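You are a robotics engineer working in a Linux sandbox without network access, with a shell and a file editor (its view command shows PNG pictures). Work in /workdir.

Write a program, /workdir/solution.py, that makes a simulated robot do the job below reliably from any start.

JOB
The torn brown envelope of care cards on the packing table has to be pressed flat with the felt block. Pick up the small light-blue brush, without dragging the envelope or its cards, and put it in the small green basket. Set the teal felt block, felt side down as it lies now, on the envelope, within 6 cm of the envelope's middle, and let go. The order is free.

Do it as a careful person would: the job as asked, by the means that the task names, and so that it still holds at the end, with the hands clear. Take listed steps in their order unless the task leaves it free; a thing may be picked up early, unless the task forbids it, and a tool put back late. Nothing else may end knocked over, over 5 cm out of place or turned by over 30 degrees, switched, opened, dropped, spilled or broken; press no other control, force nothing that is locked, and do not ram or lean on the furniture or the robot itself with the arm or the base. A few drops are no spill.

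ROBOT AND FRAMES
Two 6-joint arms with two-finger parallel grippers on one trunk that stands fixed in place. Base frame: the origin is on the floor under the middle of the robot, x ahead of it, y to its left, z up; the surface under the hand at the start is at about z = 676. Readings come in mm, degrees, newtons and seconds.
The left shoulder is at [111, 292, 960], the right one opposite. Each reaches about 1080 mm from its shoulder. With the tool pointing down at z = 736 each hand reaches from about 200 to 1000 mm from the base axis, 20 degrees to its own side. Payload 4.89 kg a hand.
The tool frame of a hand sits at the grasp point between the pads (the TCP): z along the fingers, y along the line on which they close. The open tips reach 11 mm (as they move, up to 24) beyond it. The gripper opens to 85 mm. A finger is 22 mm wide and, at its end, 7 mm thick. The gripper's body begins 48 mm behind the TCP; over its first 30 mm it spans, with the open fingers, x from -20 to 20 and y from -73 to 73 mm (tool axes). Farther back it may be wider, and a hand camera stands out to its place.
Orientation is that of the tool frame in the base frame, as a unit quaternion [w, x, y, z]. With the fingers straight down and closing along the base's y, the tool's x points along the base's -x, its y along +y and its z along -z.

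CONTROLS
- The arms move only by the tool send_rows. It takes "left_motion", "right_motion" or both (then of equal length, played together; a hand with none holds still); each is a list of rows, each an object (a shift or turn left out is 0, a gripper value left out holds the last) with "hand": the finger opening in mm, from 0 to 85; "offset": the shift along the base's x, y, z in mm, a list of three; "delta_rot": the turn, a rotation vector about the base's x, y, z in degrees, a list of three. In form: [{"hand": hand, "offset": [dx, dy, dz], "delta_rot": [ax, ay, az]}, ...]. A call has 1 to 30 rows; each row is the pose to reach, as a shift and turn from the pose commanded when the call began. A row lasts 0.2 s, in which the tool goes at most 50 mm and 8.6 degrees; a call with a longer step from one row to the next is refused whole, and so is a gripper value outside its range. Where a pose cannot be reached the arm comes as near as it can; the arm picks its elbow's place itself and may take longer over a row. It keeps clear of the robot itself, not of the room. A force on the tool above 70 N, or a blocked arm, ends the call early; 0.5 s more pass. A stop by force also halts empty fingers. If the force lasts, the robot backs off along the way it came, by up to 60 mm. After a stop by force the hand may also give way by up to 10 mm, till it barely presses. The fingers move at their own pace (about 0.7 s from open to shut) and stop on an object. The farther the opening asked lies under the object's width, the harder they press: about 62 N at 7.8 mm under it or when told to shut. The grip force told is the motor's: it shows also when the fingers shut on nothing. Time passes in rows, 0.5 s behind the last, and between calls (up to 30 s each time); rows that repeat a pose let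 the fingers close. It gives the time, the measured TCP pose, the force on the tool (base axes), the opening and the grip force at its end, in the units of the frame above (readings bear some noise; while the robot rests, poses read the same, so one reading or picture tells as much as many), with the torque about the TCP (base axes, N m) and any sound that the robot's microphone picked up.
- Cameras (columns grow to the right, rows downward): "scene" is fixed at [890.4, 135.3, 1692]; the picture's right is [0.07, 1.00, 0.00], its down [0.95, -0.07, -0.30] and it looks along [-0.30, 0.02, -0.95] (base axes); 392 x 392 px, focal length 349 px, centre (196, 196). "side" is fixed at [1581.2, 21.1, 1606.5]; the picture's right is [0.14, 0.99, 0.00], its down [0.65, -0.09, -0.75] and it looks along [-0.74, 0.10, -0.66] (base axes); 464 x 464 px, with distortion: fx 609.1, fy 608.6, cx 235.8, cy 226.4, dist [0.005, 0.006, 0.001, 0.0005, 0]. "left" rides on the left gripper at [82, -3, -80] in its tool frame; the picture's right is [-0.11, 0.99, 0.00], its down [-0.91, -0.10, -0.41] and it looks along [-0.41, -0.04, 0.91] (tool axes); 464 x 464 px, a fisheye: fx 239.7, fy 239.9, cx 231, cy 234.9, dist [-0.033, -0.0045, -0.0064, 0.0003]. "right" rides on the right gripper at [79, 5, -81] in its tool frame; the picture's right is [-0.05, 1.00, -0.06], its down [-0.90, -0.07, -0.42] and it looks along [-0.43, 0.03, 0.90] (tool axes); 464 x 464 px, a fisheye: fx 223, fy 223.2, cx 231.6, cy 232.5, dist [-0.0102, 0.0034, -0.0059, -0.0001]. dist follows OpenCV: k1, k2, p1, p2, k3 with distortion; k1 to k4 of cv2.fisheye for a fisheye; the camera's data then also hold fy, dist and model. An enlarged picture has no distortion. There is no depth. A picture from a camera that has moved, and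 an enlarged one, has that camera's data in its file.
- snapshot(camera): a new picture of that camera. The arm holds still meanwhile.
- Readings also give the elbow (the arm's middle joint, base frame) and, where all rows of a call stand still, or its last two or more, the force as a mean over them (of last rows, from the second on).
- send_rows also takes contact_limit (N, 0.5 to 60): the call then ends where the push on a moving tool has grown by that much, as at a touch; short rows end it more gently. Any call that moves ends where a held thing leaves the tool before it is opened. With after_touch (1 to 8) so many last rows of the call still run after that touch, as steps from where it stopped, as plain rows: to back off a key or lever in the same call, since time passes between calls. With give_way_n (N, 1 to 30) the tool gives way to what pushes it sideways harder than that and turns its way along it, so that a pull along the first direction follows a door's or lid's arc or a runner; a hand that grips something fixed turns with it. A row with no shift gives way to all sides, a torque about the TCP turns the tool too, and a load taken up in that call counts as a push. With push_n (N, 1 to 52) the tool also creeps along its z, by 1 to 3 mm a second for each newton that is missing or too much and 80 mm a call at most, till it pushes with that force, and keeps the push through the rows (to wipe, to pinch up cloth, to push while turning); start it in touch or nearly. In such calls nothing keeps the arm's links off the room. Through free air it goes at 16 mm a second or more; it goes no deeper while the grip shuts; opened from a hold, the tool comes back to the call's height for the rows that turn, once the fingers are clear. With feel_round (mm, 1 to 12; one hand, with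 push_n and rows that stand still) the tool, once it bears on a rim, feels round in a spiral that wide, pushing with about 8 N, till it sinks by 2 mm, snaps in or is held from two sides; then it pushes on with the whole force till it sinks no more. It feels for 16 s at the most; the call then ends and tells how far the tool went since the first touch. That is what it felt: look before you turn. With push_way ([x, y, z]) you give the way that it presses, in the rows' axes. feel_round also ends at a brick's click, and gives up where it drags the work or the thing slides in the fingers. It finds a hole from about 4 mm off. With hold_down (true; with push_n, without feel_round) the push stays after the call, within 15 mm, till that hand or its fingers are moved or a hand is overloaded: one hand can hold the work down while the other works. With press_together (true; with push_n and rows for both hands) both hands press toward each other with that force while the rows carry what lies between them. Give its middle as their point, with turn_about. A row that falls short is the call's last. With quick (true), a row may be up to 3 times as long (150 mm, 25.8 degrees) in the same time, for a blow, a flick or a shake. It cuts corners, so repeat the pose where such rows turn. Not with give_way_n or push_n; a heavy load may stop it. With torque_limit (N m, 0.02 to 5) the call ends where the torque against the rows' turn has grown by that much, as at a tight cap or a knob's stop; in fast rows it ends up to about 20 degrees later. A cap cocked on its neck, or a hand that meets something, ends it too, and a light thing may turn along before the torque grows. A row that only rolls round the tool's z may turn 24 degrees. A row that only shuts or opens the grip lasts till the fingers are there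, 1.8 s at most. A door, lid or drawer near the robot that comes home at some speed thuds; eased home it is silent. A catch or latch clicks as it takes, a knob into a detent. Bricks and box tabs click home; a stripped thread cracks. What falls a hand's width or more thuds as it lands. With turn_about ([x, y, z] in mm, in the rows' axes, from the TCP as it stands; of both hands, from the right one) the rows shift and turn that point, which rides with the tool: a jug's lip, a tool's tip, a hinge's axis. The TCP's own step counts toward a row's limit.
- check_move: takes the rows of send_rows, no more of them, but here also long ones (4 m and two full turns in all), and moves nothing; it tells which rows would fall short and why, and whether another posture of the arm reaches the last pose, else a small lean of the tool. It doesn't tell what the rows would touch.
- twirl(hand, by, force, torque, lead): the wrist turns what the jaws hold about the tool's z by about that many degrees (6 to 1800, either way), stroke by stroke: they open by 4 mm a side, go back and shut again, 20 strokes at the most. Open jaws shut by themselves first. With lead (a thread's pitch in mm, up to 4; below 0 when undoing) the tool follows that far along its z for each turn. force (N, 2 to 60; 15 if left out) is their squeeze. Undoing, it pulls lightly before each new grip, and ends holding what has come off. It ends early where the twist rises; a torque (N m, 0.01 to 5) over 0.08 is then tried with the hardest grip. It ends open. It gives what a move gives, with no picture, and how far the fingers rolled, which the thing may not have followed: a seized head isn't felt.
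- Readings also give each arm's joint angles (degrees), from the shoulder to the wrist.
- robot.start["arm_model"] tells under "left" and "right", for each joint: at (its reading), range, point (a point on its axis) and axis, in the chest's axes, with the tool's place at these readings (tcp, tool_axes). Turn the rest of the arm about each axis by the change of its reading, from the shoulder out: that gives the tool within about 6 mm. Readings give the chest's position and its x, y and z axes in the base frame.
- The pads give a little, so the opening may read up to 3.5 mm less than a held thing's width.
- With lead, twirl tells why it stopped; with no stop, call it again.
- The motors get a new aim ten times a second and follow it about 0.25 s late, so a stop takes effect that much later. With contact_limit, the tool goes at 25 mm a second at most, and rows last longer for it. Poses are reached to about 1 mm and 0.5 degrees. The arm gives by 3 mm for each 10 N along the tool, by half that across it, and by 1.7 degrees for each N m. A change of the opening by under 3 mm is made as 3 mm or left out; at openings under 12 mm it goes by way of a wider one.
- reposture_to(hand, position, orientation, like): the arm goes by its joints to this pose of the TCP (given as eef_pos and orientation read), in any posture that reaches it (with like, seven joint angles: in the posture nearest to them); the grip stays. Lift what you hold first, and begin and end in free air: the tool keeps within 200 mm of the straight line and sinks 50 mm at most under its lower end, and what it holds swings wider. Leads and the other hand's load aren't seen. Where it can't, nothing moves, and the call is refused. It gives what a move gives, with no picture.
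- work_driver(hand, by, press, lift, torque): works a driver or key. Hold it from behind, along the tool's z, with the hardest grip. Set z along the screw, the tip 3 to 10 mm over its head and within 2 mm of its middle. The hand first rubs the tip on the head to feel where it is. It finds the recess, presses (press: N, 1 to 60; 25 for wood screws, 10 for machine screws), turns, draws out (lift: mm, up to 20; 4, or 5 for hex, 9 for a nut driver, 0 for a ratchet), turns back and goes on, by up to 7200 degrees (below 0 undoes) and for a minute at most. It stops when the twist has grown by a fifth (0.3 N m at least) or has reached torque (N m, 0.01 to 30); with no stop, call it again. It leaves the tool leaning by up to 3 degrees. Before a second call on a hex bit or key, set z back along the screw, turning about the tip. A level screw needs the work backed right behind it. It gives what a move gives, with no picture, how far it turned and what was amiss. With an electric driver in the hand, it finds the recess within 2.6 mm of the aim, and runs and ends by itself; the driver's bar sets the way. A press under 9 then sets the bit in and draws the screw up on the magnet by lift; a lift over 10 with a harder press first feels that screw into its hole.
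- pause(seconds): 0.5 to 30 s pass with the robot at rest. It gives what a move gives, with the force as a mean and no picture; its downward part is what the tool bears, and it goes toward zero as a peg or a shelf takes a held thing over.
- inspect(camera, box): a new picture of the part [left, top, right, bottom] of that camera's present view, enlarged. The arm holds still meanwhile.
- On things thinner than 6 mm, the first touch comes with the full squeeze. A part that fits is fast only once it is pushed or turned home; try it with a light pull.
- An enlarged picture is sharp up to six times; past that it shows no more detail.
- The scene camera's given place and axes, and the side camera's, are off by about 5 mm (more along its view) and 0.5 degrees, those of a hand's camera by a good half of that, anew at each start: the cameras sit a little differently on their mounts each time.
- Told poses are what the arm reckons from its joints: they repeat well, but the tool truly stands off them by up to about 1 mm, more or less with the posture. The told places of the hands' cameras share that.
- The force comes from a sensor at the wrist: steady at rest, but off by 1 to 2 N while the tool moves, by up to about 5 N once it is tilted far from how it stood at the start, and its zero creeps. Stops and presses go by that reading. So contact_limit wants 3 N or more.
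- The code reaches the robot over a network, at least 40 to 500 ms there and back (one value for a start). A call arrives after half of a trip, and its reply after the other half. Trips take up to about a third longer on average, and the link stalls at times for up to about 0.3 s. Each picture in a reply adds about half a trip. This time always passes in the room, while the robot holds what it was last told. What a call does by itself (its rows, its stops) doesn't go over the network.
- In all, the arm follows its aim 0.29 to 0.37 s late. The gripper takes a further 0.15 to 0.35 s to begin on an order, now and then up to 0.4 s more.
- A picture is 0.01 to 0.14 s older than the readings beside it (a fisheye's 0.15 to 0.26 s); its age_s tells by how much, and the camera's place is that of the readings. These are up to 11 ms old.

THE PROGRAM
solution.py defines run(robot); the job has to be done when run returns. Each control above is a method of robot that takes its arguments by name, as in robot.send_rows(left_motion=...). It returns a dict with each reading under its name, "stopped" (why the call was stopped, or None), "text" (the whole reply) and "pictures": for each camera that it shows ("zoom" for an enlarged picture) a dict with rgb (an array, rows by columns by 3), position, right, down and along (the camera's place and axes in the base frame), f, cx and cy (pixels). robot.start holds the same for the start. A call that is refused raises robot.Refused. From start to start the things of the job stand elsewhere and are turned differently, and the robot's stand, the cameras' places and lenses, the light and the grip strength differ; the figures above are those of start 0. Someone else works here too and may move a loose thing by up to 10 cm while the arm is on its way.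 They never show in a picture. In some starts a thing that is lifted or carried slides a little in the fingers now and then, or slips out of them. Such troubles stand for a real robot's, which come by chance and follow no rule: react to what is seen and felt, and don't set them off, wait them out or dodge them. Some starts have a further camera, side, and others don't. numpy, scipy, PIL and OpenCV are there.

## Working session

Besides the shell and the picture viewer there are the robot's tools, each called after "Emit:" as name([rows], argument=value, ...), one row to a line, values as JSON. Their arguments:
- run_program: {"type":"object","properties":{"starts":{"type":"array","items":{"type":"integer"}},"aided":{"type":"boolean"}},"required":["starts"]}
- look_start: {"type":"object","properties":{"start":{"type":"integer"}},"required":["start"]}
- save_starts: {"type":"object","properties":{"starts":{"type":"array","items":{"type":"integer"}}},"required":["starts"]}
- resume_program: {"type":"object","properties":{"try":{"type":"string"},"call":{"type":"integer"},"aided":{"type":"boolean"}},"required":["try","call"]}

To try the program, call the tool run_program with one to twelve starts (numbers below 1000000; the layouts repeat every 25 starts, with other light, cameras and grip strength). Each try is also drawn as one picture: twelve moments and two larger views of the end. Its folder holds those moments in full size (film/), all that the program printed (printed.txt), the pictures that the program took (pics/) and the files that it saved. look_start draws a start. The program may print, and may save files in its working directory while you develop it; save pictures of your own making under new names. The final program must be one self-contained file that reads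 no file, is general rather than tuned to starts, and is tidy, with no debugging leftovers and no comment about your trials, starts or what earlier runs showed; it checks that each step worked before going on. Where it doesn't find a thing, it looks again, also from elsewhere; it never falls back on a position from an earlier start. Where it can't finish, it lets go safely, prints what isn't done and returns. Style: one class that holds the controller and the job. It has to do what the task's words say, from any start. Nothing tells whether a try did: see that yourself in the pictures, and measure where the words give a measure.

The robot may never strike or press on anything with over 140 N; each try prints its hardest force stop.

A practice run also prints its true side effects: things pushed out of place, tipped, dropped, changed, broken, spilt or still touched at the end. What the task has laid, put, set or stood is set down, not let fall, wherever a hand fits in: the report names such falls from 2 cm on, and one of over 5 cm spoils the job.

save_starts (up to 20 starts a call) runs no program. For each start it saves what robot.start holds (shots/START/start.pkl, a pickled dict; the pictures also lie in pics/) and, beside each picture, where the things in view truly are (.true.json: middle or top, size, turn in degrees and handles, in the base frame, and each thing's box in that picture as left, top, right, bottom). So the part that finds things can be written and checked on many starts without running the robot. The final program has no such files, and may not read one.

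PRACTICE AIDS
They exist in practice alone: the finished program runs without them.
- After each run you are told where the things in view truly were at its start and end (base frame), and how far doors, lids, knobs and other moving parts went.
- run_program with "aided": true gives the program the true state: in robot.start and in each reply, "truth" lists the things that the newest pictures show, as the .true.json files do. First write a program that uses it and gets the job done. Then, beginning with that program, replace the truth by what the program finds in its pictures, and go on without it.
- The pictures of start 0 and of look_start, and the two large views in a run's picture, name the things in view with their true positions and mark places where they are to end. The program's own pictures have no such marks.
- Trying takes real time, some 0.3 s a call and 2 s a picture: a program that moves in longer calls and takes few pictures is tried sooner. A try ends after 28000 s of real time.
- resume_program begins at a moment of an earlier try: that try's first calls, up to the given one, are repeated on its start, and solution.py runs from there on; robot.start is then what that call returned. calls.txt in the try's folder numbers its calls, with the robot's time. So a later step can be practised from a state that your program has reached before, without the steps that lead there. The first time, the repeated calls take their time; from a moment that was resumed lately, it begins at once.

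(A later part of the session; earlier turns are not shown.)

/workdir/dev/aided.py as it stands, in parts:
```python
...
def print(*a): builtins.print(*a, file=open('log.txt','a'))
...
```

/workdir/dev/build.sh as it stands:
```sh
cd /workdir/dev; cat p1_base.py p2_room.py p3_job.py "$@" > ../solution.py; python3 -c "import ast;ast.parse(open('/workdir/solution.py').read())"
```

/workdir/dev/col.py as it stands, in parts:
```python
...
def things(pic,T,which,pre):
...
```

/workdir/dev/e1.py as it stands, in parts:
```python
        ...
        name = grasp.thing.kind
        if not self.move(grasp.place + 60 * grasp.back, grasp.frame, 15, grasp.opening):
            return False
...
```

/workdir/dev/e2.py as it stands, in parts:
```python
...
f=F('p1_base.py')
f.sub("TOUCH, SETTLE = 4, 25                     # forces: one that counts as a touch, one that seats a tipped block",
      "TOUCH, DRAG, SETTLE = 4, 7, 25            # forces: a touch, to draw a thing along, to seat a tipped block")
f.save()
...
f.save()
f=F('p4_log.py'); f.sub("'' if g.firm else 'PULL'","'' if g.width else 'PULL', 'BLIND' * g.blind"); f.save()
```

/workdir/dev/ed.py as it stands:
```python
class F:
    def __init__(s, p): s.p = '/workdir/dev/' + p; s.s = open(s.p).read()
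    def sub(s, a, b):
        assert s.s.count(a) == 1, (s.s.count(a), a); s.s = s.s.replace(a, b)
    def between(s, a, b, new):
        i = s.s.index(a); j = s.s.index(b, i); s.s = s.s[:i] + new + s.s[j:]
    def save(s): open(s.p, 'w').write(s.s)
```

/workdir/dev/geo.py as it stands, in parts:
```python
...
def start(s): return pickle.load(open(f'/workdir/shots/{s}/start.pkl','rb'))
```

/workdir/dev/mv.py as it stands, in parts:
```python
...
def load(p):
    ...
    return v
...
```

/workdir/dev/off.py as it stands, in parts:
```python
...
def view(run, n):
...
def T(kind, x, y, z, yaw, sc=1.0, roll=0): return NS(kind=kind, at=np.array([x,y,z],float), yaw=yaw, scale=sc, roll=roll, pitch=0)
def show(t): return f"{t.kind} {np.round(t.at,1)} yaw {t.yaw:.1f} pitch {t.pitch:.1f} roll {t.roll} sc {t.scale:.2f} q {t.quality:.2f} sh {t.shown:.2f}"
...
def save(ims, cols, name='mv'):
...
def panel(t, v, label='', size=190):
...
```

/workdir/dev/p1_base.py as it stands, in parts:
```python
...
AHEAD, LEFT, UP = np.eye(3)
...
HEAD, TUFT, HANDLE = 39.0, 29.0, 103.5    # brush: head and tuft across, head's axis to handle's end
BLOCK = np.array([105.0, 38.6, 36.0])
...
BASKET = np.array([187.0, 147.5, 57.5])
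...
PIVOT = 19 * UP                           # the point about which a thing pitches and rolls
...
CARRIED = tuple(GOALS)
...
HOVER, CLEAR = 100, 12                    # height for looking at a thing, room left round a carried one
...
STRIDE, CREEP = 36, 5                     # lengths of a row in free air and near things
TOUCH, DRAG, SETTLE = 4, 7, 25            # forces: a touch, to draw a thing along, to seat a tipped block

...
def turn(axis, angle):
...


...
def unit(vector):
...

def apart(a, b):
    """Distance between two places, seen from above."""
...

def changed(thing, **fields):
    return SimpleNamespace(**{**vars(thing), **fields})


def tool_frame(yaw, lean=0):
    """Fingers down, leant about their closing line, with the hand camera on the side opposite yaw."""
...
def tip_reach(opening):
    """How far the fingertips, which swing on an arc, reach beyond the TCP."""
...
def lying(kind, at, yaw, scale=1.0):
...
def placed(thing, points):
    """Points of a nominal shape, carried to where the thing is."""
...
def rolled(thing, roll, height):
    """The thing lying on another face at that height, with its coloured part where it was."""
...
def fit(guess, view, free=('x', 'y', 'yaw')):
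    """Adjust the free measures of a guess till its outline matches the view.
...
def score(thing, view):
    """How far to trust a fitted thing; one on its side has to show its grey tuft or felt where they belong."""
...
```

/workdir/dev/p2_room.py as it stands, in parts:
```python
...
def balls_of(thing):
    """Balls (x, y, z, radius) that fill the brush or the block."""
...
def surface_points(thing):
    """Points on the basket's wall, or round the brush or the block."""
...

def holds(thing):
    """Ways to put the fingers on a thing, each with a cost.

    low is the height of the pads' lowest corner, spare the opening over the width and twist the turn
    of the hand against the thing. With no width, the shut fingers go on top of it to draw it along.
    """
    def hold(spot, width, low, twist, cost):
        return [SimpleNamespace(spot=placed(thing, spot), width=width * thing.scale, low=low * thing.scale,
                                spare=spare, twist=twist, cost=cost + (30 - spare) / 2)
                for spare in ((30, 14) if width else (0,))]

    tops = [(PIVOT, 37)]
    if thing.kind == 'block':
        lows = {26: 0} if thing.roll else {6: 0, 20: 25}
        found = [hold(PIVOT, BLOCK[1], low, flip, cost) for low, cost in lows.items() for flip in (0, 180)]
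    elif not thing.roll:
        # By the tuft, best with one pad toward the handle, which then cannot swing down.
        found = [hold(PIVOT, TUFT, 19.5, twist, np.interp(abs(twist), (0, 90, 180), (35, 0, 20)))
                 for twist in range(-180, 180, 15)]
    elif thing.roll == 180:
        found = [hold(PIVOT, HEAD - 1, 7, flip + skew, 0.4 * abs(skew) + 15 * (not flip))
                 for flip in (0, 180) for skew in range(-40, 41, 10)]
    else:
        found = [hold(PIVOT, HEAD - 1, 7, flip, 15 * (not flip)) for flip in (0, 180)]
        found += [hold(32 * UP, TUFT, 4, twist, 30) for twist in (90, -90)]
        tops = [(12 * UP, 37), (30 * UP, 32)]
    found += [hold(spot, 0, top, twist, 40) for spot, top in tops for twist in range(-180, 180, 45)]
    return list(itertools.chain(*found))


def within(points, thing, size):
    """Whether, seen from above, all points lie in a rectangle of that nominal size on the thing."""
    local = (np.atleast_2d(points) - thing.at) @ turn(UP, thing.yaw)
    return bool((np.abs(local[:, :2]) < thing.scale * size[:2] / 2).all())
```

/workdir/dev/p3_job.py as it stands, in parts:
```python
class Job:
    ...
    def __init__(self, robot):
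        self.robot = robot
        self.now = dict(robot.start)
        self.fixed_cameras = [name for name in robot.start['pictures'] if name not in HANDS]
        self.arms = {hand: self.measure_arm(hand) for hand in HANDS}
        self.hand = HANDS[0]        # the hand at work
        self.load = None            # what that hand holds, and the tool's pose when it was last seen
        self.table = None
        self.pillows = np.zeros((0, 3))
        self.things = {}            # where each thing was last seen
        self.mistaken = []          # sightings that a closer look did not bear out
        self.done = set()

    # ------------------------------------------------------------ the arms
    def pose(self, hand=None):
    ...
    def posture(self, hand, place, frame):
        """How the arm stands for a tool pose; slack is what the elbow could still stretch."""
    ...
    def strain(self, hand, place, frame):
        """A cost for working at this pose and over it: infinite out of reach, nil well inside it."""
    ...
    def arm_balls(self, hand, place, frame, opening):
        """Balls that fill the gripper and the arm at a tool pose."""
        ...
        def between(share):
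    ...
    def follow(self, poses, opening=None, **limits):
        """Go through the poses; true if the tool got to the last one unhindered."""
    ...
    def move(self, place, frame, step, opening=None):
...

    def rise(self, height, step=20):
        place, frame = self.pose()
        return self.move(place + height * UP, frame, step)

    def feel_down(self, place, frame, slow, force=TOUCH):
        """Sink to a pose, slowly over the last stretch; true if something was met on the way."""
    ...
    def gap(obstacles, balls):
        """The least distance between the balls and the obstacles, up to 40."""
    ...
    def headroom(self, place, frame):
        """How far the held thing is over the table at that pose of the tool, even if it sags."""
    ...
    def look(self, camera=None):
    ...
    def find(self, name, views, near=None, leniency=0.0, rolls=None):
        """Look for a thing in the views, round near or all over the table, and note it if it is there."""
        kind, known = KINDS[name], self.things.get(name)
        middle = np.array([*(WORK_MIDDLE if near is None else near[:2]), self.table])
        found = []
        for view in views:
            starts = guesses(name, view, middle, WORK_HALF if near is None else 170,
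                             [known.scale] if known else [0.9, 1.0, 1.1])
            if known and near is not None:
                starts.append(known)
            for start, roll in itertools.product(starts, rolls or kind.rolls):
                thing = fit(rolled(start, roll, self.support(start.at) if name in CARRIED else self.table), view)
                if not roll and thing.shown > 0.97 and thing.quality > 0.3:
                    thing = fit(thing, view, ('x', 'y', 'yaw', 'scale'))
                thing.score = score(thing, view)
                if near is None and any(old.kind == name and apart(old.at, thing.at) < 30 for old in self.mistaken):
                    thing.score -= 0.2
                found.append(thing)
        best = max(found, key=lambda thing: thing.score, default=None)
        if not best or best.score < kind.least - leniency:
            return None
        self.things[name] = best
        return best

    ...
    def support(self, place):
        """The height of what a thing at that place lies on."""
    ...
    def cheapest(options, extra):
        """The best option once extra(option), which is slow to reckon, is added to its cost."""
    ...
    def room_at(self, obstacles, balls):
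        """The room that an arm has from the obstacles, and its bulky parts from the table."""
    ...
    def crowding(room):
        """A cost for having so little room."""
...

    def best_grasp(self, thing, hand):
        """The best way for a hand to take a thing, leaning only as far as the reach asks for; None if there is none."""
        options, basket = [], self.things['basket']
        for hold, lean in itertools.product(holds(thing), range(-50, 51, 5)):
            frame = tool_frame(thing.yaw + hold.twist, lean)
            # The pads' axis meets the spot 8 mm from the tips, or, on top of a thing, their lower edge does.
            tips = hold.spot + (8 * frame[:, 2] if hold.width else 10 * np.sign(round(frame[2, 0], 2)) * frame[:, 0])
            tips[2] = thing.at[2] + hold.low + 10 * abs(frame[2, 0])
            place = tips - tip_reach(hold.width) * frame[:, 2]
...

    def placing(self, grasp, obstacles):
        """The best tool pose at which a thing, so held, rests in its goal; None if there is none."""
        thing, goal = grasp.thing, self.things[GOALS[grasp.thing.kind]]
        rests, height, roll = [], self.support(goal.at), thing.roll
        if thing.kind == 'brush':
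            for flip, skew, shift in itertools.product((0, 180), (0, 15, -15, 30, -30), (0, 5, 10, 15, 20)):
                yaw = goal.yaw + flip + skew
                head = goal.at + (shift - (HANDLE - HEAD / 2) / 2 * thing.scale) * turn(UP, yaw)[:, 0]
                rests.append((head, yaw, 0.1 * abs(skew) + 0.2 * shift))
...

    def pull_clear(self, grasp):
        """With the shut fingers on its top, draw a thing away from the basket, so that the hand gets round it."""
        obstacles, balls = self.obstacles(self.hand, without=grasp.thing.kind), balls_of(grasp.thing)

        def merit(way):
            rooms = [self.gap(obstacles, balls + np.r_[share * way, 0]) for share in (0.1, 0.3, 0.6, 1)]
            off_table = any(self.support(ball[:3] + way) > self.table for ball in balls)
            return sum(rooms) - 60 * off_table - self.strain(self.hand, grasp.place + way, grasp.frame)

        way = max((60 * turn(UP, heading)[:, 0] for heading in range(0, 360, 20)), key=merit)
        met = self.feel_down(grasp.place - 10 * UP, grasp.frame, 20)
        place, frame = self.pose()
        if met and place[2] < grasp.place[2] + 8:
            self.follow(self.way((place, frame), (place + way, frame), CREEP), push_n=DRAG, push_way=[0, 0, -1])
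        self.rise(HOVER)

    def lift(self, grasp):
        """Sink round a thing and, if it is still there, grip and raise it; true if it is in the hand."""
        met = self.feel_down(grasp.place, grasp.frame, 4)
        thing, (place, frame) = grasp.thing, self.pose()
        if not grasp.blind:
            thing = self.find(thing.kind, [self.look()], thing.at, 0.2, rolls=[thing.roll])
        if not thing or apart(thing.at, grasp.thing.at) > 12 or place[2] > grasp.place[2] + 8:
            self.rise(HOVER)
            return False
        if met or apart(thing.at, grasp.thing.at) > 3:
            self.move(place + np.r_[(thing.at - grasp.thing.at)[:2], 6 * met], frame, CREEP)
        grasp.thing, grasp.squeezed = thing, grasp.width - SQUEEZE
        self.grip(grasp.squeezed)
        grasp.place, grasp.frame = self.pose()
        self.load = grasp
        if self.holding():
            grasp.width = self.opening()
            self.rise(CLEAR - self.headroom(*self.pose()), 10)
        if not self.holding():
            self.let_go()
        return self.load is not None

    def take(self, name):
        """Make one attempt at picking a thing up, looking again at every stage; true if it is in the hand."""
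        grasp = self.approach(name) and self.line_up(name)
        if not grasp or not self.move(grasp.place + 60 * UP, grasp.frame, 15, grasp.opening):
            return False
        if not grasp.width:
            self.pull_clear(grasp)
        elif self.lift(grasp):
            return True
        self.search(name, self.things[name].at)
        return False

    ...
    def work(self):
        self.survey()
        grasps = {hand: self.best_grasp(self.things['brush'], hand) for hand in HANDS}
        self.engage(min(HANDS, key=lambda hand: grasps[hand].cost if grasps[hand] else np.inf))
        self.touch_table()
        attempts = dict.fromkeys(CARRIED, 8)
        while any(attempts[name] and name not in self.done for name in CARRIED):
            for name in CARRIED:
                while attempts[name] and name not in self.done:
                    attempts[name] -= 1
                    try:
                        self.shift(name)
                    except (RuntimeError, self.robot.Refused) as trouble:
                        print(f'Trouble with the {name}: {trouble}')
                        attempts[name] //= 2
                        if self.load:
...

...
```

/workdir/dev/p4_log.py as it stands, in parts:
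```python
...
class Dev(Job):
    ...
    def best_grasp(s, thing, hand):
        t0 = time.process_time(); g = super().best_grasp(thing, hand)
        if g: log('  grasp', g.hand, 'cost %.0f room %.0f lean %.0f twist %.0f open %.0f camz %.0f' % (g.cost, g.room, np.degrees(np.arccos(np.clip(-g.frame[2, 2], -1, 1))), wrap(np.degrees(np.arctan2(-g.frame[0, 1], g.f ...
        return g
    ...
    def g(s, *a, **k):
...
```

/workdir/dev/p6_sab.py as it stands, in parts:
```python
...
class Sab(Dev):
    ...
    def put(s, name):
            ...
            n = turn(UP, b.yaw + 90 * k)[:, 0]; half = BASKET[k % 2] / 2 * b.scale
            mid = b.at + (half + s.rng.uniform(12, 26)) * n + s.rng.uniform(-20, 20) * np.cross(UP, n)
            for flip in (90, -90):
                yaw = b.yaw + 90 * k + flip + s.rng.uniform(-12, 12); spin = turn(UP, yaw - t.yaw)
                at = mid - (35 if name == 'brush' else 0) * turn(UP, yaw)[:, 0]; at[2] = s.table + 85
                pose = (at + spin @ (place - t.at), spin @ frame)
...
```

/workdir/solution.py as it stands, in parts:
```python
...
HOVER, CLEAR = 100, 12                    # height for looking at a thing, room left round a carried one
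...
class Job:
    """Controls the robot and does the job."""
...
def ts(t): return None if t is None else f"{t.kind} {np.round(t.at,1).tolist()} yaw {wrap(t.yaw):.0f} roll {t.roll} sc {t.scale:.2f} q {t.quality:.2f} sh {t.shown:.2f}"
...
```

```bash
cd /workdir/dev; for s in 203 227; do echo == $s; awk '/SAB drop/{n++} n>=1' ../runs/013_start$s/log.txt | cut -c1-170 | sed -n 7,44p; done; for s in 205 238; do echo == $s; awk '/SAB drop/{n++} n>=1' ../runs/013_start$s/log.txt | cut -c1-170 | sed -n 7,22p; done
```

```text
== 203
  find basket ['11left'] near basket [694.3, -116.6, 679.2] yaw 87 roll 0 sc 0.96 q 0.97 sh 1.00
  find block ['11left'] near block [592.4, 105.6, 679.2] yaw 92 roll 0 sc 0.91 q 0.97 sh 0.82
  find brush ['11left'] near brush [689.0, 25.9, 679.2] yaw -15 roll 0 sc 0.86 q 0.70 sh 1.00
> take brush
  grasp left cost 7 room 26 lean 0 twist 90 open 55 camz 82 0.2s  
  grasp right cost 7 room 26 lean 0 twist 90 open 55 camz 87 0.2s  
    69.1 left 20 [689.0, 25.9, 818.8] w 85.3 0.0
  find basket ['12left'] near None
  find block ['12left'] near block [588.8, 105.5, 679.2] yaw 92 roll 0 sc 0.91 q 0.87 sh 0.76
  find brush ['12left'] near brush [685.7, 24.9, 679.2] yaw -15 roll 0 sc 0.86 q 0.70 sh 1.00
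  grasp left cost 5 room 25 lean 0 twist 90 open 55 camz 82 0.2s  
    72.9 left 6 [685.6, 25.5, 779.8] w 55.1 0.0
    76.8 left 15 [686.3, 24.3, 719.7] w 55.1 0.1
  find brush ['13left'] near None
    79.9 left 9 [686.1, 24.4, 819.4] w 55.1 0.1
> search brush [686.0, 25.0, 679.0]
  find brush ['14scene', '15side'] far brush [835.4, 279.5, 679.2] yaw -177 roll 100 sc 0.86 q 0.75 sh 0.67
< search None
< take False
> take brush
  grasp left cost 205 room -10 lean 5 twist -90 open 55 camz 75 2.2s  
    88.2 left 16 [835.0, 289.4, 807.1] w 85.3 0.0
  find envelope ['16left'] near None
  find brush ['16left'] near None
> search brush [835.0, 279.0, 679.0]
  find brush ['17scene', '18side'] far brush [691.1, 31.1, 679.2] yaw -14 roll 0 sc 0.86 q 0.59 sh 0.73
< search None
< take False
> take brush
  grasp left cost 5 room 32 lean 0 twist 90 open 55 camz 82 0.2s  
  grasp right cost 7 room 32 lean 0 twist 90 open 55 camz 87 0.2s  
    95.4 left 12 [690.6, 30.7, 819.7] w 85.3 0.0
  find basket ['19left'] near None
  find block ['19left'] near block [588.6, 105.4, 679.2] yaw 92 roll 0 sc 0.91 q 0.87 sh 0.79
  find brush ['19left'] near brush [685.4, 25.1, 679.2] yaw -15 roll 0 sc 0.87 q 0.80 sh 1.00
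  grasp left cost 5 room 25 lean 0 twist 90 open 55 camz 82 0.2s  
    99.2 left 6 [685.8, 25.5, 779.3] w 55.1 0.0
    103.0 left 15 [685.1, 24.9, 720.1] w 55.1 0.1
== 227
  find basket ['11left'] near basket [605.5, -86.0, 696.1] yaw 93 roll 0 sc 0.98 q 0.90 sh 0.77
  find block ['11left'] near block [456.2, 70.3, 696.1] yaw 0 roll 0 sc 0.94 q 0.89 sh 1.00
  find brush ['11left'] near brush [616.2, 62.1, 696.1] yaw -171 roll 100 sc 1.00 q 0.77 sh 1.00
> take brush
  grasp left cost 53 room 40 lean 0 twist 90 open 59 camz 83 0.9s  
  grasp right cost 55 room 33 lean 0 twist -90 open 59 camz 87 0.9s  
    72.9 left 11 [615.3, 74.4, 823.6] w 84.9 0.1
  find basket ['12left'] near None
  find block ['12left'] near block [454.0, 70.9, 696.1] yaw 1 roll 0 sc 0.91 q 0.93 sh 1.00
  find brush ['12left'] near brush [615.5, 63.2, 696.1] yaw -170 roll 100 sc 1.00 q 0.70 sh 1.00
  grasp left cost 53 room 40 lean 0 twist 90 open 59 camz 83 0.9s  
    77.4 left 6 [613.9, 76.5, 782.9] w 58.9 0.0
    81.2 left 15 [613.5, 75.9, 723.4] w 58.9 0.1
  find brush ['13left'] near None
    84.4 left 9 [613.3, 75.6, 823.7] w 58.9 0.0
> search brush [616.0, 63.0, 696.0]
  find brush ['14scene', '15side'] far brush [605.4, 67.5, 696.1] yaw -172 roll 100 sc 1.00 q 0.69 sh 1.00
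< search None
< take False
> take brush
  grasp left cost 39 room 2 lean 0 twist 180 open 52 camz 83 0.8s  
  grasp right cost 37 room 2 lean 0 twist 180 open 52 camz 87 0.7s  
    92.0 left 15 [605.3, 68.2, 825.3] w 84.9 0.1
  find basket ['16left'] near basket [605.2, -83.8, 696.1] yaw 93 roll 0 sc 0.98 q 0.95 sh 0.68
  find block ['16left'] near block [452.3, 72.4, 696.1] yaw 1 roll 0 sc 0.91 q 0.84 sh 0.75
  find brush ['16left'] near brush [614.6, 63.6, 696.1] yaw -171 roll 100 sc 1.00 q 0.78 sh 1.00
  grasp left cost 56 room 40 lean 0 twist 90 open 59 camz 83 1.0s  
    99.4 left 19 [612.9, 75.7, 823.8] w 84.9 0.2
  find basket ['17left'] near None
  find block ['17left'] near block [453.7, 70.9, 696.1] yaw -0 roll 0 sc 0.91 q 0.93 sh 1.00
  find brush ['17left'] near brush [615.4, 62.9, 696.1] yaw -171 roll 100 sc 1.00 q 0.71 sh 1.00
  grasp left cost 53 room 40 lean 0 twist 90 open 59 camz 83 1.0s  
    104.3 left 6 [614.0, 75.1, 783.6] w 58.9 0.0
    108.2 left 15 [613.6, 76.0, 722.3] w 58.9 0.1
  find brush ['18left'] near None
    111.4 left 9 [613.2, 76.3, 822.9] w 58.9 0.1
> search brush [615.0, 63.0, 696.0]
  find brush ['19scene', '20side'] far brush [605.4, 67.4, 696.1] yaw -172 roll 100 sc 1.00 q 0.68 sh 1.00
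== 205
  find basket ['11right'] near basket [601.6, -239.1, 700.7] yaw 89 roll 0 sc 1.01 q 0.97 sh 1.00
  find brush ['11right'] near brush [688.9, -82.3, 700.7] yaw -177 roll 0 sc 1.04 q 0.73 sh 1.00
> take brush
  grasp left cost 8 room 40 lean 0 twist 90 open 60 camz 82 0.3s  
  grasp right cost 8 room 40 lean 0 twist -90 open 60 camz 86 0.3s  
    67.7 right 16 [688.6, -82.3, 844.1] w 84.8 0.0
  find basket ['12right'] near None
  find block ['12right'] near block [754.4, 81.5, 700.7] yaw 132 roll 0 sc 0.94 q 0.80 sh 0.78
  find brush ['12right'] near brush [686.6, -82.6, 700.7] yaw -177 roll 0 sc 1.01 q 0.75 sh 1.00
  grasp right cost 6 room 40 lean 0 twist -90 open 59 camz 86 0.2s  
    71.2 right 6 [687.3, -82.2, 803.6] w 58.8 0.1
    75.0 right 15 [686.7, -82.6, 743.7] w 58.8 0.0
  find brush ['13right'] near brush [623.0, -40.0, 700.7] yaw -177 roll 0 sc 1.01 q 0.69 sh 0.38
    77.8 right 9 [686.4, -82.5, 843.2] w 58.8 0.0
> search brush [623.0, -40.0, 701.0]
  find brush ['14scene', '15side'] far brush [614.9, -44.3, 700.7] yaw -178 roll 0 sc 1.00 q 0.68 sh 1.00
== 238
  find basket ['11right'] near basket [518.6, -238.9, 760.1] yaw 84 roll 0 sc 1.04 q 0.94 sh 0.95
  find brush ['11right'] near brush [543.6, -65.0, 760.1] yaw -59 roll 0 sc 1.05 q 0.72 sh 1.00
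> take brush
  grasp left cost 7 room 23 lean 0 twist 90 open 60 camz 84 0.2s  
  grasp right cost 9 room 23 lean 0 twist 90 open 60 camz 86 0.2s  
    66.5 right 23 [543.5, -65.1, 903.5] w 84.8 0.0
  find basket ['12right'] near None
  find brush ['12right'] near brush [543.8, -64.5, 760.1] yaw -60 roll 0 sc 1.05 q 0.73 sh 1.00
  grasp right cost 5 room 23 lean 0 twist 90 open 60 camz 86 0.2s  
    70.1 right 6 [543.7, -64.7, 863.9] w 60.8 0.1
    74.0 right 15 [544.1, -64.4, 803.3] w 60.8 0.1
  find brush ['13right'] near brush [595.8, -22.6, 760.1] yaw -59 roll 0 sc 1.05 q 0.65 sh 0.62
    77.0 right 9 [543.6, -64.5, 903.5] w 60.8 0.0
> search brush [596.0, -23.0, 760.0]
  find brush ['14scene', '15side'] far brush [597.5, -27.8, 760.1] yaw -53 roll 0 sc 1.06 q 0.78 sh 1.00
< search None
```

```bash
cd /workdir/dev; cat > t1.py <<'E'
from off import *
ims=[]
for run,n,t in (('013_start203',12,T('brush',685.7,24.9,679.2,-15,.86)),('013_start203',13,T('brush',685.7,24.9,679.2,-15,.86)),('013_start203',14,S.changed(T('brush',835.4,279.5,679.2,-177,.86,100),pitch=8)),('013_start203',15,S.changed(T('brush',835.4,279.5,679.2,-177,.86,100),pitch=8)),('013_start227',12,S.changed(T('brush',615.5,63.2,696.1,-170,1,100),pitch=8)),('013_start227',13,S.changed(T('brush',615.5,63.2,696.1,-170,1,100),pitch=8))):
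    v=view(run,n)
    f=S.fit(t,v); print(n,show(f),'score %.2f'%S.score(f,v)); ims.append(np.hstack([cv2.resize(v['rgb'],(230,230)),panel(f,v,str(n),230)]))
save(ims,2,'a')
E
python3 t1.py; for s in 203 238; do awk '/put block/{n++} n>=1' ../runs/013_start$s/log.txt | grep -m4 'find block'; done
```

```text
12 brush [685.9  24.9 679.2] yaw -14.5 pitch 0.0 roll 0 sc 0.86 q 0.71 sh 1.00 score 0.71
13 brush [689.   21.9 679.2] yaw -11.6 pitch 0.0 roll 0 sc 0.86 q 0.22 sh 0.93 score 0.21
14 brush [841.3 279.1 679.2] yaw -177.6 pitch 8.0 roll 100 sc 0.86 q 0.77 sh 0.68 score 0.59
15 brush [760.2 295.  679.2] yaw 5.3 pitch 8.0 roll 100 sc 0.86 q 0.12 sh 0.98 score 0.06
12 brush [615.6  63.1 696.1] yaw -170.5 pitch 8.0 roll 100 sc 1.00 q 0.70 sh 1.00 score 0.65
13 brush [613.2  64.7 696.1] yaw -170.1 pitch 8.0 roll 100 sc 1.00 q 0.37 sh 0.64 score 0.24
```

View /workdir/dev/pics/a.png

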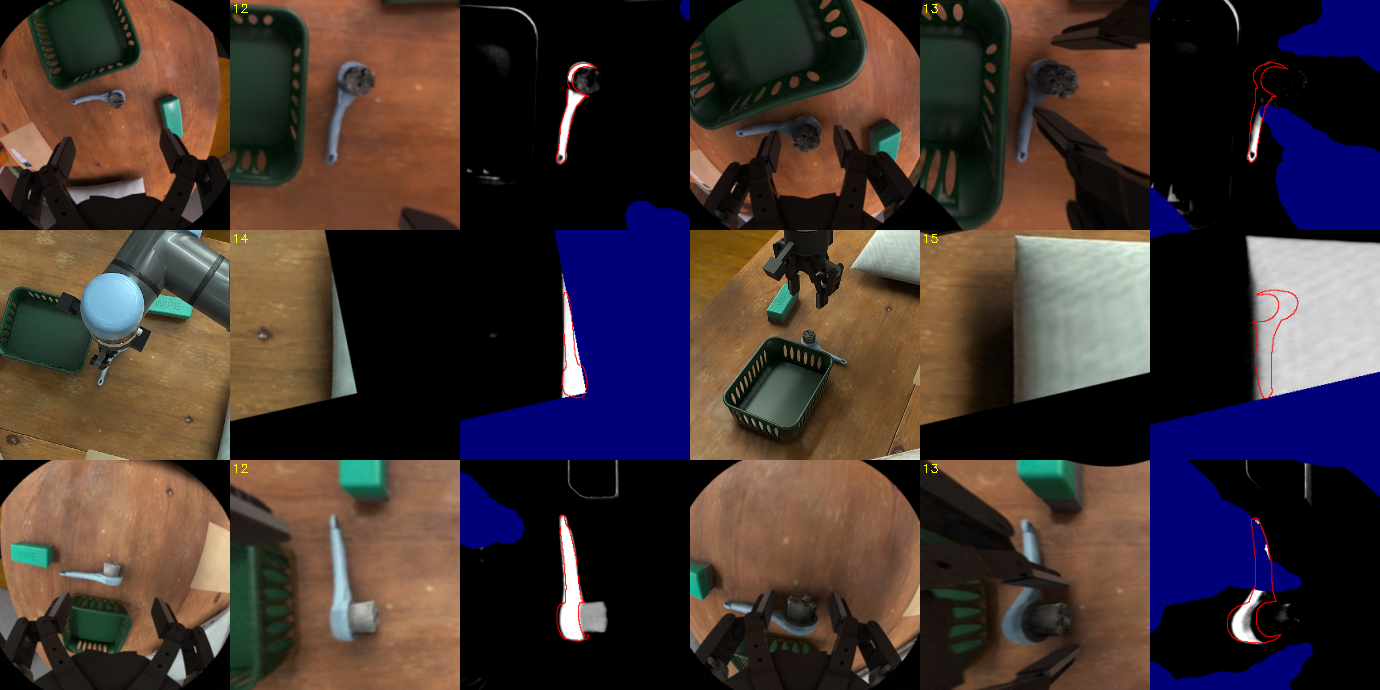

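```bash
cd /workdir/dev; cat > e3.py <<'E'
from ed import F
f=F('p1_base.py')
f.sub("TOUCH, DRAG, SETTLE = 4, 7, 25            # forces: a touch, to draw a thing along, to seat a tipped block",
"TOUCH, SETTLE = 4, 25                     # forces: one that counts as a touch, one that seats a tipped block\nNUDGE = 100                               # how far a thing that lies against the basket is slid along it")
f.save()
f=F('p2_room.py')
f.between('def holds(thing):','def within(','''def holds(thing):
    """Ways to close the fingers on a thing, each with a cost.

    low is the height of the pads' lowest corner, spare the opening over the width, and twist
    the turn of the hand against the thing.
    """
    if thing.kind == 'block':
        lows = {26: 0} if thing.roll else {6: 0, 20: 25}
        ways = [(PIVOT, BLOCK[1], low, flip, cost) for low, cost in lows.items() for flip in (0, 180)]
    elif not thing.roll:
        # By the tuft, best with one pad toward the handle, which then cannot swing down.
        ways = [(PIVOT, TUFT, 19.5, twist, np.interp(abs(twist), (0, 90, 180), (35, 0, 20)))
                for twist in range(-180, 180, 15)]
    elif thing.roll == 180:
        ways = [(PIVOT, HEAD - 1, 7, flip + skew, 0.4 * abs(skew) + 15 * (not flip))
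                for flip in (0, 180) for skew in range(-40, 41, 10)]
    else:
        ways = [(PIVOT, HEAD - 1, 7, flip, 15 * (not flip)) for flip in (0, 180)]
        ways += [(32 * UP, TUFT, 4, twist, 30) for twist in (90, -90)]
    return [SimpleNamespace(spot=placed(thing, spot), width=width * thing.scale, low=low * thing.scale, spare=spare,
                            twist=twist, stroke=None, cost=cost + (30 - spare) / 2)
            for spot, width, low, twist, cost in ways for spare in (30, 14)]


def nudges(thing):
    """Ways to slide a thing along by a stroke of the shut fingers against its end, told like holds."""
    ends = {1: BLOCK[0] / 2, -1: BLOCK[0] / 2} if thing.kind == 'block' else {1: HEAD / 2}
    axis = turn(UP, thing.yaw)[:, 0]
    return [SimpleNamespace(spot=thing.at - sign * (end * thing.scale + 13 + run_up) * axis, width=0, low=6, spare=0,
                            twist=twist, stroke=sign * (run_up + NUDGE) * axis, cost=70 + 0.1 * run_up)
            for sign, end in ends.items() for run_up in (12, 65) for twist in (90, -90)]


''')
f.save()
f=F('p3_job.py')
f.between('''    def best_grasp(self''','''    def placing(''','''    def can_slide(self, thing, way, obstacles):
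        """Whether a thing lies beside the basket, with bare and free table along that way."""
        balls = [balls_of(changed(thing, at=thing.at + share * way)) for share in np.linspace(0, 1, 8)]
        rooms = [self.gap(obstacles, each) for each in balls]
        return (within(thing.at, self.things['basket'], BASKET + 130) and min(rooms) > min(rooms[0], 0) - 10
                and all(self.support(ball[:3]) == self.table for ball in np.vstack(balls)))

    def best_grasp(self, thing, hand):
        """The best way for a hand to take a thing, or else to slide it free; None if there is none."""
        obstacles, wall = self.obstacles(hand, without=thing.kind), cKDTree(surface_points(self.things['basket']))
        ways = holds(thing) + [way for way in nudges(thing) if self.can_slide(thing, NUDGE * unit(way.stroke), obstacles)]
        options, onward = [], {}
        for way, lean in itertools.product(ways, range(-50, 51, 5)):
            frame = tool_frame(thing.yaw + way.twist, lean)
            # The pads' axis meets the spot 8 mm from the tips.
            tips = way.spot + 8 * frame[:, 2]
            tips[2] = thing.at[2] + way.low + 10 * abs(frame[2, 0])
            place = tips - tip_reach(way.width) * frame[:, 2]
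            swing = abs(self.posture(hand, place, frame).roll - self.now[hand + '_joint angles'][6])
            cost = way.cost + abs(lean) + 0.5 * max(lean, 0) + 0.03 * swing + self.strain(hand, place, frame)
            options.append(changed(way, thing=thing, hand=hand, place=place, frame=frame, cost=cost))

        def extra(grasp):
            balls = np.vstack([self.arm_balls(hand, grasp.place, grasp.frame, grasp.width + share * grasp.spare)
                               for share in (0, 0.5, 1)])
            sweep = np.linspace(0 * UP, 45 * UP, 4)
            if grasp.stroke is not None:
                sweep = np.r_[sweep, np.linspace(0 * UP, grasp.stroke, 12)]
            from_wall = min(self.gap(wall, balls + np.r_[shift, 0]) for shift in sweep)
            if from_wall < 1:
                return np.inf
            eye = grasp.place + grasp.frame @ self.arms[hand].camera
            hidden = self.gap(wall, np.c_[np.linspace(eye, placed(thing, 10 * UP), 24), np.full(24, 5)]) < 0
            cost = self.crowding(min(from_wall, self.room_at(obstacles, balls))) + 30 * hidden
            if grasp.stroke is not None:
                return cost + self.strain(hand, grasp.place + grasp.stroke, grasp.frame)
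            key = grasp.place.tobytes() + grasp.frame.tobytes()
            if key not in onward:
                onward[key] = self.placing(grasp, obstacles)
            return cost + (onward[key].cost if onward[key] else np.inf)

        return self.cheapest(options, extra)

''')
f.between('''    def pull_clear(self''','''    def lift(''','''    def nudge(self, grasp):
        """Slide a thing out along the basket's wall, so that the open hand gets round it."""
        if not self.feel_down(grasp.place, grasp.frame, 4):
            end = (grasp.place + grasp.stroke, grasp.frame)
            self.follow(self.way(self.pose(), end, CREEP), contact_limit=2 * TOUCH)
            self.move(grasp.place, grasp.frame, 15)
        self.rise(HOVER)

''')
f.between('''        if not grasp.blind:''','''        if met or apart(''','''        # One that was lost from sight down here, and yet has not moved, is only shaded or hidden.
        if all(apart(thing.at, old) > 6 for old in self.unseen):
            thing = self.find(thing.kind, [self.look()], thing.at, 0.2, rolls=[thing.roll])
        lost = not thing or apart(thing.at, grasp.thing.at) > 12
        if lost:
            self.unseen.append(grasp.thing.at)
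        if lost or place[2] > grasp.place[2] + 8:
            self.rise(HOVER)
            return False
''')
f.sub("grasp.frame, 15, grasp.opening)","grasp.frame, 15, grasp.width + grasp.spare)")
f.sub('''        if not grasp.width:
            self.pull_clear(grasp)''','''        if grasp.stroke is not None:
            self.nudge(grasp)''')
f.sub("        self.done = set()\n","        self.unseen = []            # places at which the lowered hand did not see its thing\n        self.done = set()\n")
f.sub('''                if near is None and any(old.kind == name and apart(old.at, thing.at) < 30 for old in self.mistaken):
                    thing.score -= 0.2
''','''                if near is None:
                    refuted = any(old.kind == name and apart(old.at, thing.at) < 30 for old in self.mistaken)
                    thing.score -= 0.2 * refuted + 0.3 * (1 - thing.shown)
''')
f.sub("dict.fromkeys(CARRIED, 8)","dict.fromkeys(CARRIED, 10)")
f.save()
f=F('p4_log.py'); f.sub("'' if g.width else 'PULL', 'BLIND' * g.blind","'' if g.width else 'NUDGE'"); f.sub("g.room","g.low"); f.sub("g.opening","g.width + g.spare"); f.sub('pull_clear','nudge'); f.save()
f=F('sm.py'); f.sub('pull_clear','nudge'); f.sub("c%s r%s","c%s z%s"); f.save()
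f=F('p6_sab.py'); f.sub("s.rng.uniform(12, 26)","(s.rng.uniform(12, 26) if name == 'brush' else s.rng.uniform(22, 30))"); f.sub("s.table + 85","s.table + (85 if name == 'brush' else 62)"); f.save()
E
python3 e3.py; sh build.sh p4_log.py p6_sab.py
```

```text
(no output)
```

Emit:
run_program(starts=[231,238,203,205,215,227])

```text
start 231: the program crashed; ended at 4 s after 2 calls; force stops 0; side effects: block lies mostly off the cloth; picture: runs/014_start231/film.png
truly, at the start (base frame, mm): small blue brush middle [921.0, 74.0, 772.0], turned 23.0 degrees; small green basket top [544.0, -131.0, 758.0], turned 93.0 degrees; teal felt block middle [584.0, 200.0, 772.0], turned 111.0 degrees; torn brown envelope middle [864.0, 125.0, 755.0]; small green basket middle [544.0, -131.0, 782.0], turned 93.0 degrees; bare quilted pillow middle [659.0, 533.0, 804.0]
truly, at the end (base frame, mm): small blue brush middle [921.0, 74.0, 772.0], turned 23.0 degrees; small green basket top [544.0, -131.0, 758.0], turned 93.0 degrees; teal felt block middle [584.0, 200.0, 772.0], turned 111.0 degrees; torn brown envelope middle [864.0, 125.0, 755.0]; small green basket middle [544.0, -131.0, 782.0], turned 93.0 degrees; bare quilted pillow middle [659.0, 533.0, 804.0]
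Traceback (most recent call last):
  File "solution.py", line 1239, in run
    def run(robot): Sab(robot).run()
                    ~~~~~~~~~~~~~~^^
  File "solution.py", line 1157, in run
    self.work()
    ~~~~~~~~~^^
  File "solution.py", line 1138, in work
    grasps = {hand: self.best_grasp(self.things['brush'], hand) for hand in HANDS}
                    ~~~~~~~~~~~~~~~^^^^^^^^^^^^^^^^^^^^^^^^^^^^
  File "solution.py", line 1201, in best_grasp
    t0 = time.process_time(); g = super().best_grasp(thing, hand)
                                  ~~~~~~~~~~~~~~~~~~^^^^^^^^^^^^^
  File "solution.py", line 894, in best_grasp
    options.append(changed(way, thing=thing, hand=hand, place=place, frame=frame, cost=cost))
                   ~~~~~~~^^^^^^^^^^^^^^^^^^^^^^^^^^^^^^^^^^^^^^^^^^^^^^^^^^^^^^^^^^^^^^^^^^
TypeError: changed() got multiple values for argument 'thing'

start 238: the program crashed; ended at 4 s after 2 calls; force stops 0; side effects: block lies mostly off the cloth; picture: runs/014_start238/film.png
truly, at the start (base frame, mm): small blue brush middle [926.0, -96.0, 779.0], turned 13.0 degrees; small green basket top [518.0, -237.0, 765.0], turned 83.0 degrees; teal felt block middle [386.0, 204.0, 779.0], turned -172.0 degrees; torn brown envelope middle [879.0, -35.0, 762.0]; small green basket middle [518.0, -237.0, 790.0], turned 83.0 degrees; bare quilted pillow middle [743.0, 405.0, 812.0]
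truly, at the end (base frame, mm): small blue brush middle [926.0, -96.0, 779.0], turned 13.0 degrees; small green basket top [518.0, -237.0, 765.0], turned 83.0 degrees; teal felt block middle [386.0, 204.0, 779.0], turned -172.0 degrees; torn brown envelope middle [879.0, -35.0, 762.0]; small green basket middle [518.0, -237.0, 790.0], turned 83.0 degrees; bare quilted pillow middle [743.0, 405.0, 812.0]
Traceback (most recent call last):
  File "solution.py", line 1239, in run
    def run(robot): Sab(robot).run()
                    ~~~~~~~~~~~~~~^^
  File "solution.py", line 1157, in run
    self.work()
    ~~~~~~~~~^^
  File "solution.py", line 1138, in work
    grasps = {hand: self.best_grasp(self.things['brush'], hand) for hand in HANDS}
                    ~~~~~~~~~~~~~~~^^^^^^^^^^^^^^^^^^^^^^^^^^^^
  File "solution.py", line 1201, in best_grasp
    t0 = time.process_time(); g = super().best_grasp(thing, hand)
                                  ~~~~~~~~~~~~~~~~~~^^^^^^^^^^^^^
  File "solution.py", line 894, in best_grasp
    options.append(changed(way, thing=thing, hand=hand, place=place, frame=frame, cost=cost))
                   ~~~~~~~^^^^^^^^^^^^^^^^^^^^^^^^^^^^^^^^^^^^^^^^^^^^^^^^^^^^^^^^^^^^^^^^^^
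TypeError: changed() got multiple values for argument 'thing'

start 203: the program crashed; ended at 4 s after 2 calls; force stops 0; side effects: block lies mostly off the cloth; picture: runs/014_start203/film.png
truly, at the start (base frame, mm): small blue brush middle [1049.0, 39.0, 695.0], turned 17.0 degrees; small green basket top [694.0, -112.0, 684.0], turned 87.0 degrees; teal felt block middle [594.0, 102.0, 696.0], turned 93.0 degrees; torn brown envelope middle [1003.0, 90.0, 681.0]; bare quilted pillow middle [854.0, 474.0, 725.0]; small green basket middle [694.0, -112.0, 706.0], turned 87.0 degrees
truly, at the end (base frame, mm): small blue brush middle [1049.0, 39.0, 695.0], turned 17.0 degrees; small green basket top [694.0, -112.0, 684.0], turned 87.0 degrees; teal felt block middle [594.0, 102.0, 696.0], turned 93.0 degrees; torn brown envelope middle [1003.0, 90.0, 681.0]; bare quilted pillow middle [854.0, 474.0, 725.0]; small green basket middle [694.0, -112.0, 706.0], turned 87.0 degrees
Traceback (most recent call last):
  File "solution.py", line 1239, in run
    def run(robot): Sab(robot).run()
                    ~~~~~~~~~~~~~~^^
  File "solution.py", line 1157, in run
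    self.work()
    ~~~~~~~~~^^
  File "solution.py", line 1138, in work
    grasps = {hand: self.best_grasp(self.things['brush'], hand) for hand in HANDS}
                    ~~~~~~~~~~~~~~~^^^^^^^^^^^^^^^^^^^^^^^^^^^^
  File "solution.py", line 1201, in best_grasp
    t0 = time.process_time(); g = super().best_grasp(thing, hand)
                                  ~~~~~~~~~~~~~~~~~~^^^^^^^^^^^^^
  File "solution.py", line 894, in best_grasp
    options.append(changed(way, thing=thing, hand=hand, place=place, frame=frame, cost=cost))
                   ~~~~~~~^^^^^^^^^^^^^^^^^^^^^^^^^^^^^^^^^^^^^^^^^^^^^^^^^^^^^^^^^^^^^^^^^^
TypeError: changed() got multiple values for argument 'thing'

start 205: the program crashed; ended at 4 s after 2 calls; force stops 0; side effects: block lies mostly off the cloth; picture: runs/014_start205/film.png
truly, at the start (base frame, mm): small blue brush middle [968.0, -70.0, 719.0], turned 19.0 degrees; small green basket top [602.0, -237.0, 705.0], turned 89.0 degrees; teal felt block middle [755.0, 73.0, 719.0], turned -44.0 degrees; torn brown envelope middle [919.0, -18.0, 702.0]; small green basket middle [602.0, -237.0, 729.0], turned 89.0 degrees; bare quilted pillow middle [754.0, 378.0, 748.0]
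truly, at the end (base frame, mm): small blue brush middle [968.0, -70.0, 719.0], turned 19.0 degrees; small green basket top [602.0, -237.0, 705.0], turned 89.0 degrees; teal felt block middle [755.0, 73.0, 719.0], turned -44.0 degrees; torn brown envelope middle [919.0, -18.0, 702.0]; small green basket middle [602.0, -237.0, 729.0], turned 89.0 degrees; bare quilted pillow middle [754.0, 378.0, 748.0]
Traceback (most recent call last):
  File "solution.py", line 1239, in run
    def run(robot): Sab(robot).run()
                    ~~~~~~~~~~~~~~^^
  File "solution.py", line 1157, in run
    self.work()
    ~~~~~~~~~^^
  File "solution.py", line 1138, in work
    grasps = {hand: self.best_grasp(self.things['brush'], hand) for hand in HANDS}
                    ~~~~~~~~~~~~~~~^^^^^^^^^^^^^^^^^^^^^^^^^^^^
  File "solution.py", line 1201, in best_grasp
    t0 = time.process_time(); g = super().best_grasp(thing, hand)
                                  ~~~~~~~~~~~~~~~~~~^^^^^^^^^^^^^
  File "solution.py", line 894, in best_grasp
    options.append(changed(way, thing=thing, hand=hand, place=place, frame=frame, cost=cost))
                   ~~~~~~~^^^^^^^^^^^^^^^^^^^^^^^^^^^^^^^^^^^^^^^^^^^^^^^^^^^^^^^^^^^^^^^^^^
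TypeError: changed() got multiple values for argument 'thing'

start 215: the program crashed; ended at 4 s after 2 calls; force stops 0; side effects: block lies mostly off the cloth; picture: runs/014_start215/film.png
truly, at the start (base frame, mm): small blue brush middle [1031.0, -50.0, 776.0], turned 17.0 degrees; small green basket top [631.0, -221.0, 763.0], turned 88.0 degrees; teal felt block middle [536.0, 120.0, 777.0], turned 174.0 degrees; torn brown envelope middle [980.0, 7.0, 759.0]; small green basket middle [631.0, -221.0, 788.0], turned 88.0 degrees; bare quilted pillow middle [810.0, 440.0, 810.0]
truly, at the end (base frame, mm): small blue brush middle [1031.0, -50.0, 776.0], turned 17.0 degrees; small green basket top [631.0, -221.0, 763.0], turned 88.0 degrees; teal felt block middle [536.0, 120.0, 777.0], turned 174.0 degrees; torn brown envelope middle [980.0, 7.0, 759.0]; small green basket middle [631.0, -221.0, 788.0], turned 88.0 degrees; bare quilted pillow middle [810.0, 440.0, 810.0]
Traceback (most recent call last):
  File "solution.py", line 1239, in run
    def run(robot): Sab(robot).run()
                    ~~~~~~~~~~~~~~^^
  File "solution.py", line 1157, in run
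    self.work()
    ~~~~~~~~~^^
  File "solution.py", line 1138, in work
    grasps = {hand: self.best_grasp(self.things['brush'], hand) for hand in HANDS}
                    ~~~~~~~~~~~~~~~^^^^^^^^^^^^^^^^^^^^^^^^^^^^
  File "solution.py", line 1201, in best_grasp
    t0 = time.process_time(); g = super().best_grasp(thing, hand)
                                  ~~~~~~~~~~~~~~~~~~^^^^^^^^^^^^^
  File "solution.py", line 894, in best_grasp
    options.append(changed(way, thing=thing, hand=hand, place=place, frame=frame, cost=cost))
                   ~~~~~~~^^^^^^^^^^^^^^^^^^^^^^^^^^^^^^^^^^^^^^^^^^^^^^^^^^^^^^^^^^^^^^^^^^
TypeError: changed() got multiple values for argument 'thing'

start 227: the program crashed; ended at 4 s after 2 calls; force stops 0; side effects: block lies mostly off the cloth; picture: runs/014_start227/film.png
truly, at the start (base frame, mm): small blue brush middle [954.0, 106.0, 714.0], turned 23.0 degrees; small green basket top [603.0, -85.0, 701.0], turned 93.0 degrees; teal felt block middle [450.0, 72.0, 713.0], turned 0.0 degrees; torn brown envelope middle [902.0, 154.0, 698.0]; small green basket middle [603.0, -85.0, 724.0], turned 93.0 degrees; bare quilted pillow middle [710.0, 533.0, 744.0]
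truly, at the end (base frame, mm): small blue brush middle [954.0, 106.0, 714.0], turned 23.0 degrees; small green basket top [603.0, -85.0, 701.0], turned 93.0 degrees; teal felt block middle [450.0, 72.0, 713.0], turned 0.0 degrees; torn brown envelope middle [902.0, 154.0, 698.0]; small green basket middle [603.0, -85.0, 724.0], turned 93.0 degrees; bare quilted pillow middle [710.0, 533.0, 744.0]
Traceback (most recent call last):
  File "solution.py", line 1239, in run
    def run(robot): Sab(robot).run()
                    ~~~~~~~~~~~~~~^^
  File "solution.py", line 1157, in run
    self.work()
    ~~~~~~~~~^^
  File "solution.py", line 1138, in work
    grasps = {hand: self.best_grasp(self.things['brush'], hand) for hand in HANDS}
                    ~~~~~~~~~~~~~~~^^^^^^^^^^^^^^^^^^^^^^^^^^^^
  File "solution.py", line 1201, in best_grasp
    t0 = time.process_time(); g = super().best_grasp(thing, hand)
                                  ~~~~~~~~~~~~~~~~~~^^^^^^^^^^^^^
  File "solution.py", line 894, in best_grasp
    options.append(changed(way, thing=thing, hand=hand, place=place, frame=frame, cost=cost))
                   ~~~~~~~^^^^^^^^^^^^^^^^^^^^^^^^^^^^^^^^^^^^^^^^^^^^^^^^^^^^^^^^^^^^^^^^^^
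TypeError: changed() got multiple values for argument 'thing'
```

```bash
cd /workdir/dev; python3 sm.py 014
```

```text
Traceback (most recent call last):
  File "/workdir/dev/sm.py", line 20, in <module>
    print(d.split('start')[-1],'' if 'side' in L[1] else 'NOSIDE',*out,'qb',min(q))
                                                                            ~~~^^^
ValueError: min() iterable argument is empty
```

```bash
cd /workdir/dev; python3 - <<'E'
from ed import F
f=F('p1_base.py'); f.sub('''def changed(thing, **fields):
    return SimpleNamespace(**{**vars(thing), **fields})''','''def changed(original, **fields):
    return SimpleNamespace(**{**vars(original), **fields})'''); f.save()
E
sh build.sh; cp ../solution.py sol_off.py; cat > t2.py <<'E'
import pickle,time,numpy as np,collections
import sol_off as S
from types import SimpleNamespace as NS
st=pickle.load(open('/workdir/shots/0/start.pkl','rb'))
j=S.Job(NS(start=st)); j.table=676.; rng=np.random.default_rng(0)
j.things={'basket':S.lying('basket',np.array([600,-100,676.]),90),'envelope':S.lying('envelope',np.array([900,100,676.]),0)}
for kind,roll in (('brush',0),('brush',100),('brush',-100),('brush',180),('block',0),('block',90)):
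    c=collections.Counter();ts=[]
    while sum(c.values())<14:
        t=S.rolled(S.lying(kind,np.array([600+rng.uniform(-20,150),-100+rng.uniform(-20,170),676.]),rng.uniform(0,360)),roll,676.)
        if S.within(t.at,j.things['basket'],S.BASKET_FLOOR) or not -2<j.gap(j.obstacles('left',kind),S.balls_of(t))<15: continue
        t0=time.time();g=j.best_grasp(t,'left');ts.append(time.time()-t0)
        c['none' if not g else 'grasp' if g.width else 'nudge']+=1
    print(kind,roll,dict(c),'%.1f'%max(ts))
E
python3 t2.py
```

```text
brush 0 {'grasp': 12, 'none': 2} 1.0
brush 100 {'nudge': 1, 'grasp': 9, 'none': 4} 0.9
brush -100 {'grasp': 10, 'none': 3, 'nudge': 1} 0.8
brush 180 {'none': 2, 'grasp': 10, 'nudge': 2} 1.6
block 0 {'grasp': 9, 'nudge': 4, 'none': 1} 0.4
block 90 {'grasp': 7, 'nudge': 6, 'none': 1} 0.3
```

```bash
cd /workdir/dev; python3 - <<'E'
from ed import F
f=F('p3_job.py')
f.between('''            sweep = np.linspace(0 * UP, 45 * UP, 4)''','''            if from_wall < 1:''','''            stroke = [] if grasp.stroke is None else list(np.linspace(0 * UP, grasp.stroke, 12))
            # The hand comes and goes straight from above or, to get under the basket's rim, along its fingers.
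            for back in (UP, grasp.frame[:, 2] / grasp.frame[2, 2]):
                grasp.back, sweep = back, stroke + [height * back for height in (0, 15, 30, 45)]
                from_wall = min(self.gap(wall, balls + np.r_[shift, 0]) for shift in sweep)
                if from_wall > 8:
                    break
''')
f.sub('''    def rise(self, height, step=20):
        place, frame = self.pose()
        return self.move(place + height * UP, frame, step)''','''    def rise(self, height, step=20, way=UP):
        place, frame = self.pose()
        return self.move(place + height * way, frame, step)''')
f.sub('''            self.move(grasp.place, grasp.frame, 15)
        self.rise(HOVER)''','''            self.move(grasp.place, grasp.frame, 15)
        self.rise(HOVER, way=grasp.back)''')
f.sub('''            self.rise(HOVER)
            return False''','''            self.rise(HOVER, way=grasp.back)
            return False''')
f.sub("self.rise(CLEAR - self.headroom(*self.pose()), 10)","self.rise(CLEAR - self.headroom(*self.pose()), 10, grasp.back)")
f.sub("self.move(grasp.place + 60 * UP, grasp.frame, 15,","self.move(grasp.place + 60 * grasp.back, grasp.frame, 15,")
f.save()
E
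sh build.sh; cp ../solution.py sol_off.py; python3 t2.py; sh build.sh p4_log.py p6_sab.py
```

```text
brush 0 {'grasp': 14} 1.2
brush 100 {'grasp': 12, 'none': 2} 0.9
brush -100 {'grasp': 10, 'none': 3, 'nudge': 1} 0.8
brush 180 {'grasp': 12, 'none': 1, 'nudge': 1} 1.7
block 0 {'grasp': 9, 'nudge': 4, 'none': 1} 0.6
block 90 {'grasp': 8, 'nudge': 5, 'none': 1} 0.4
```

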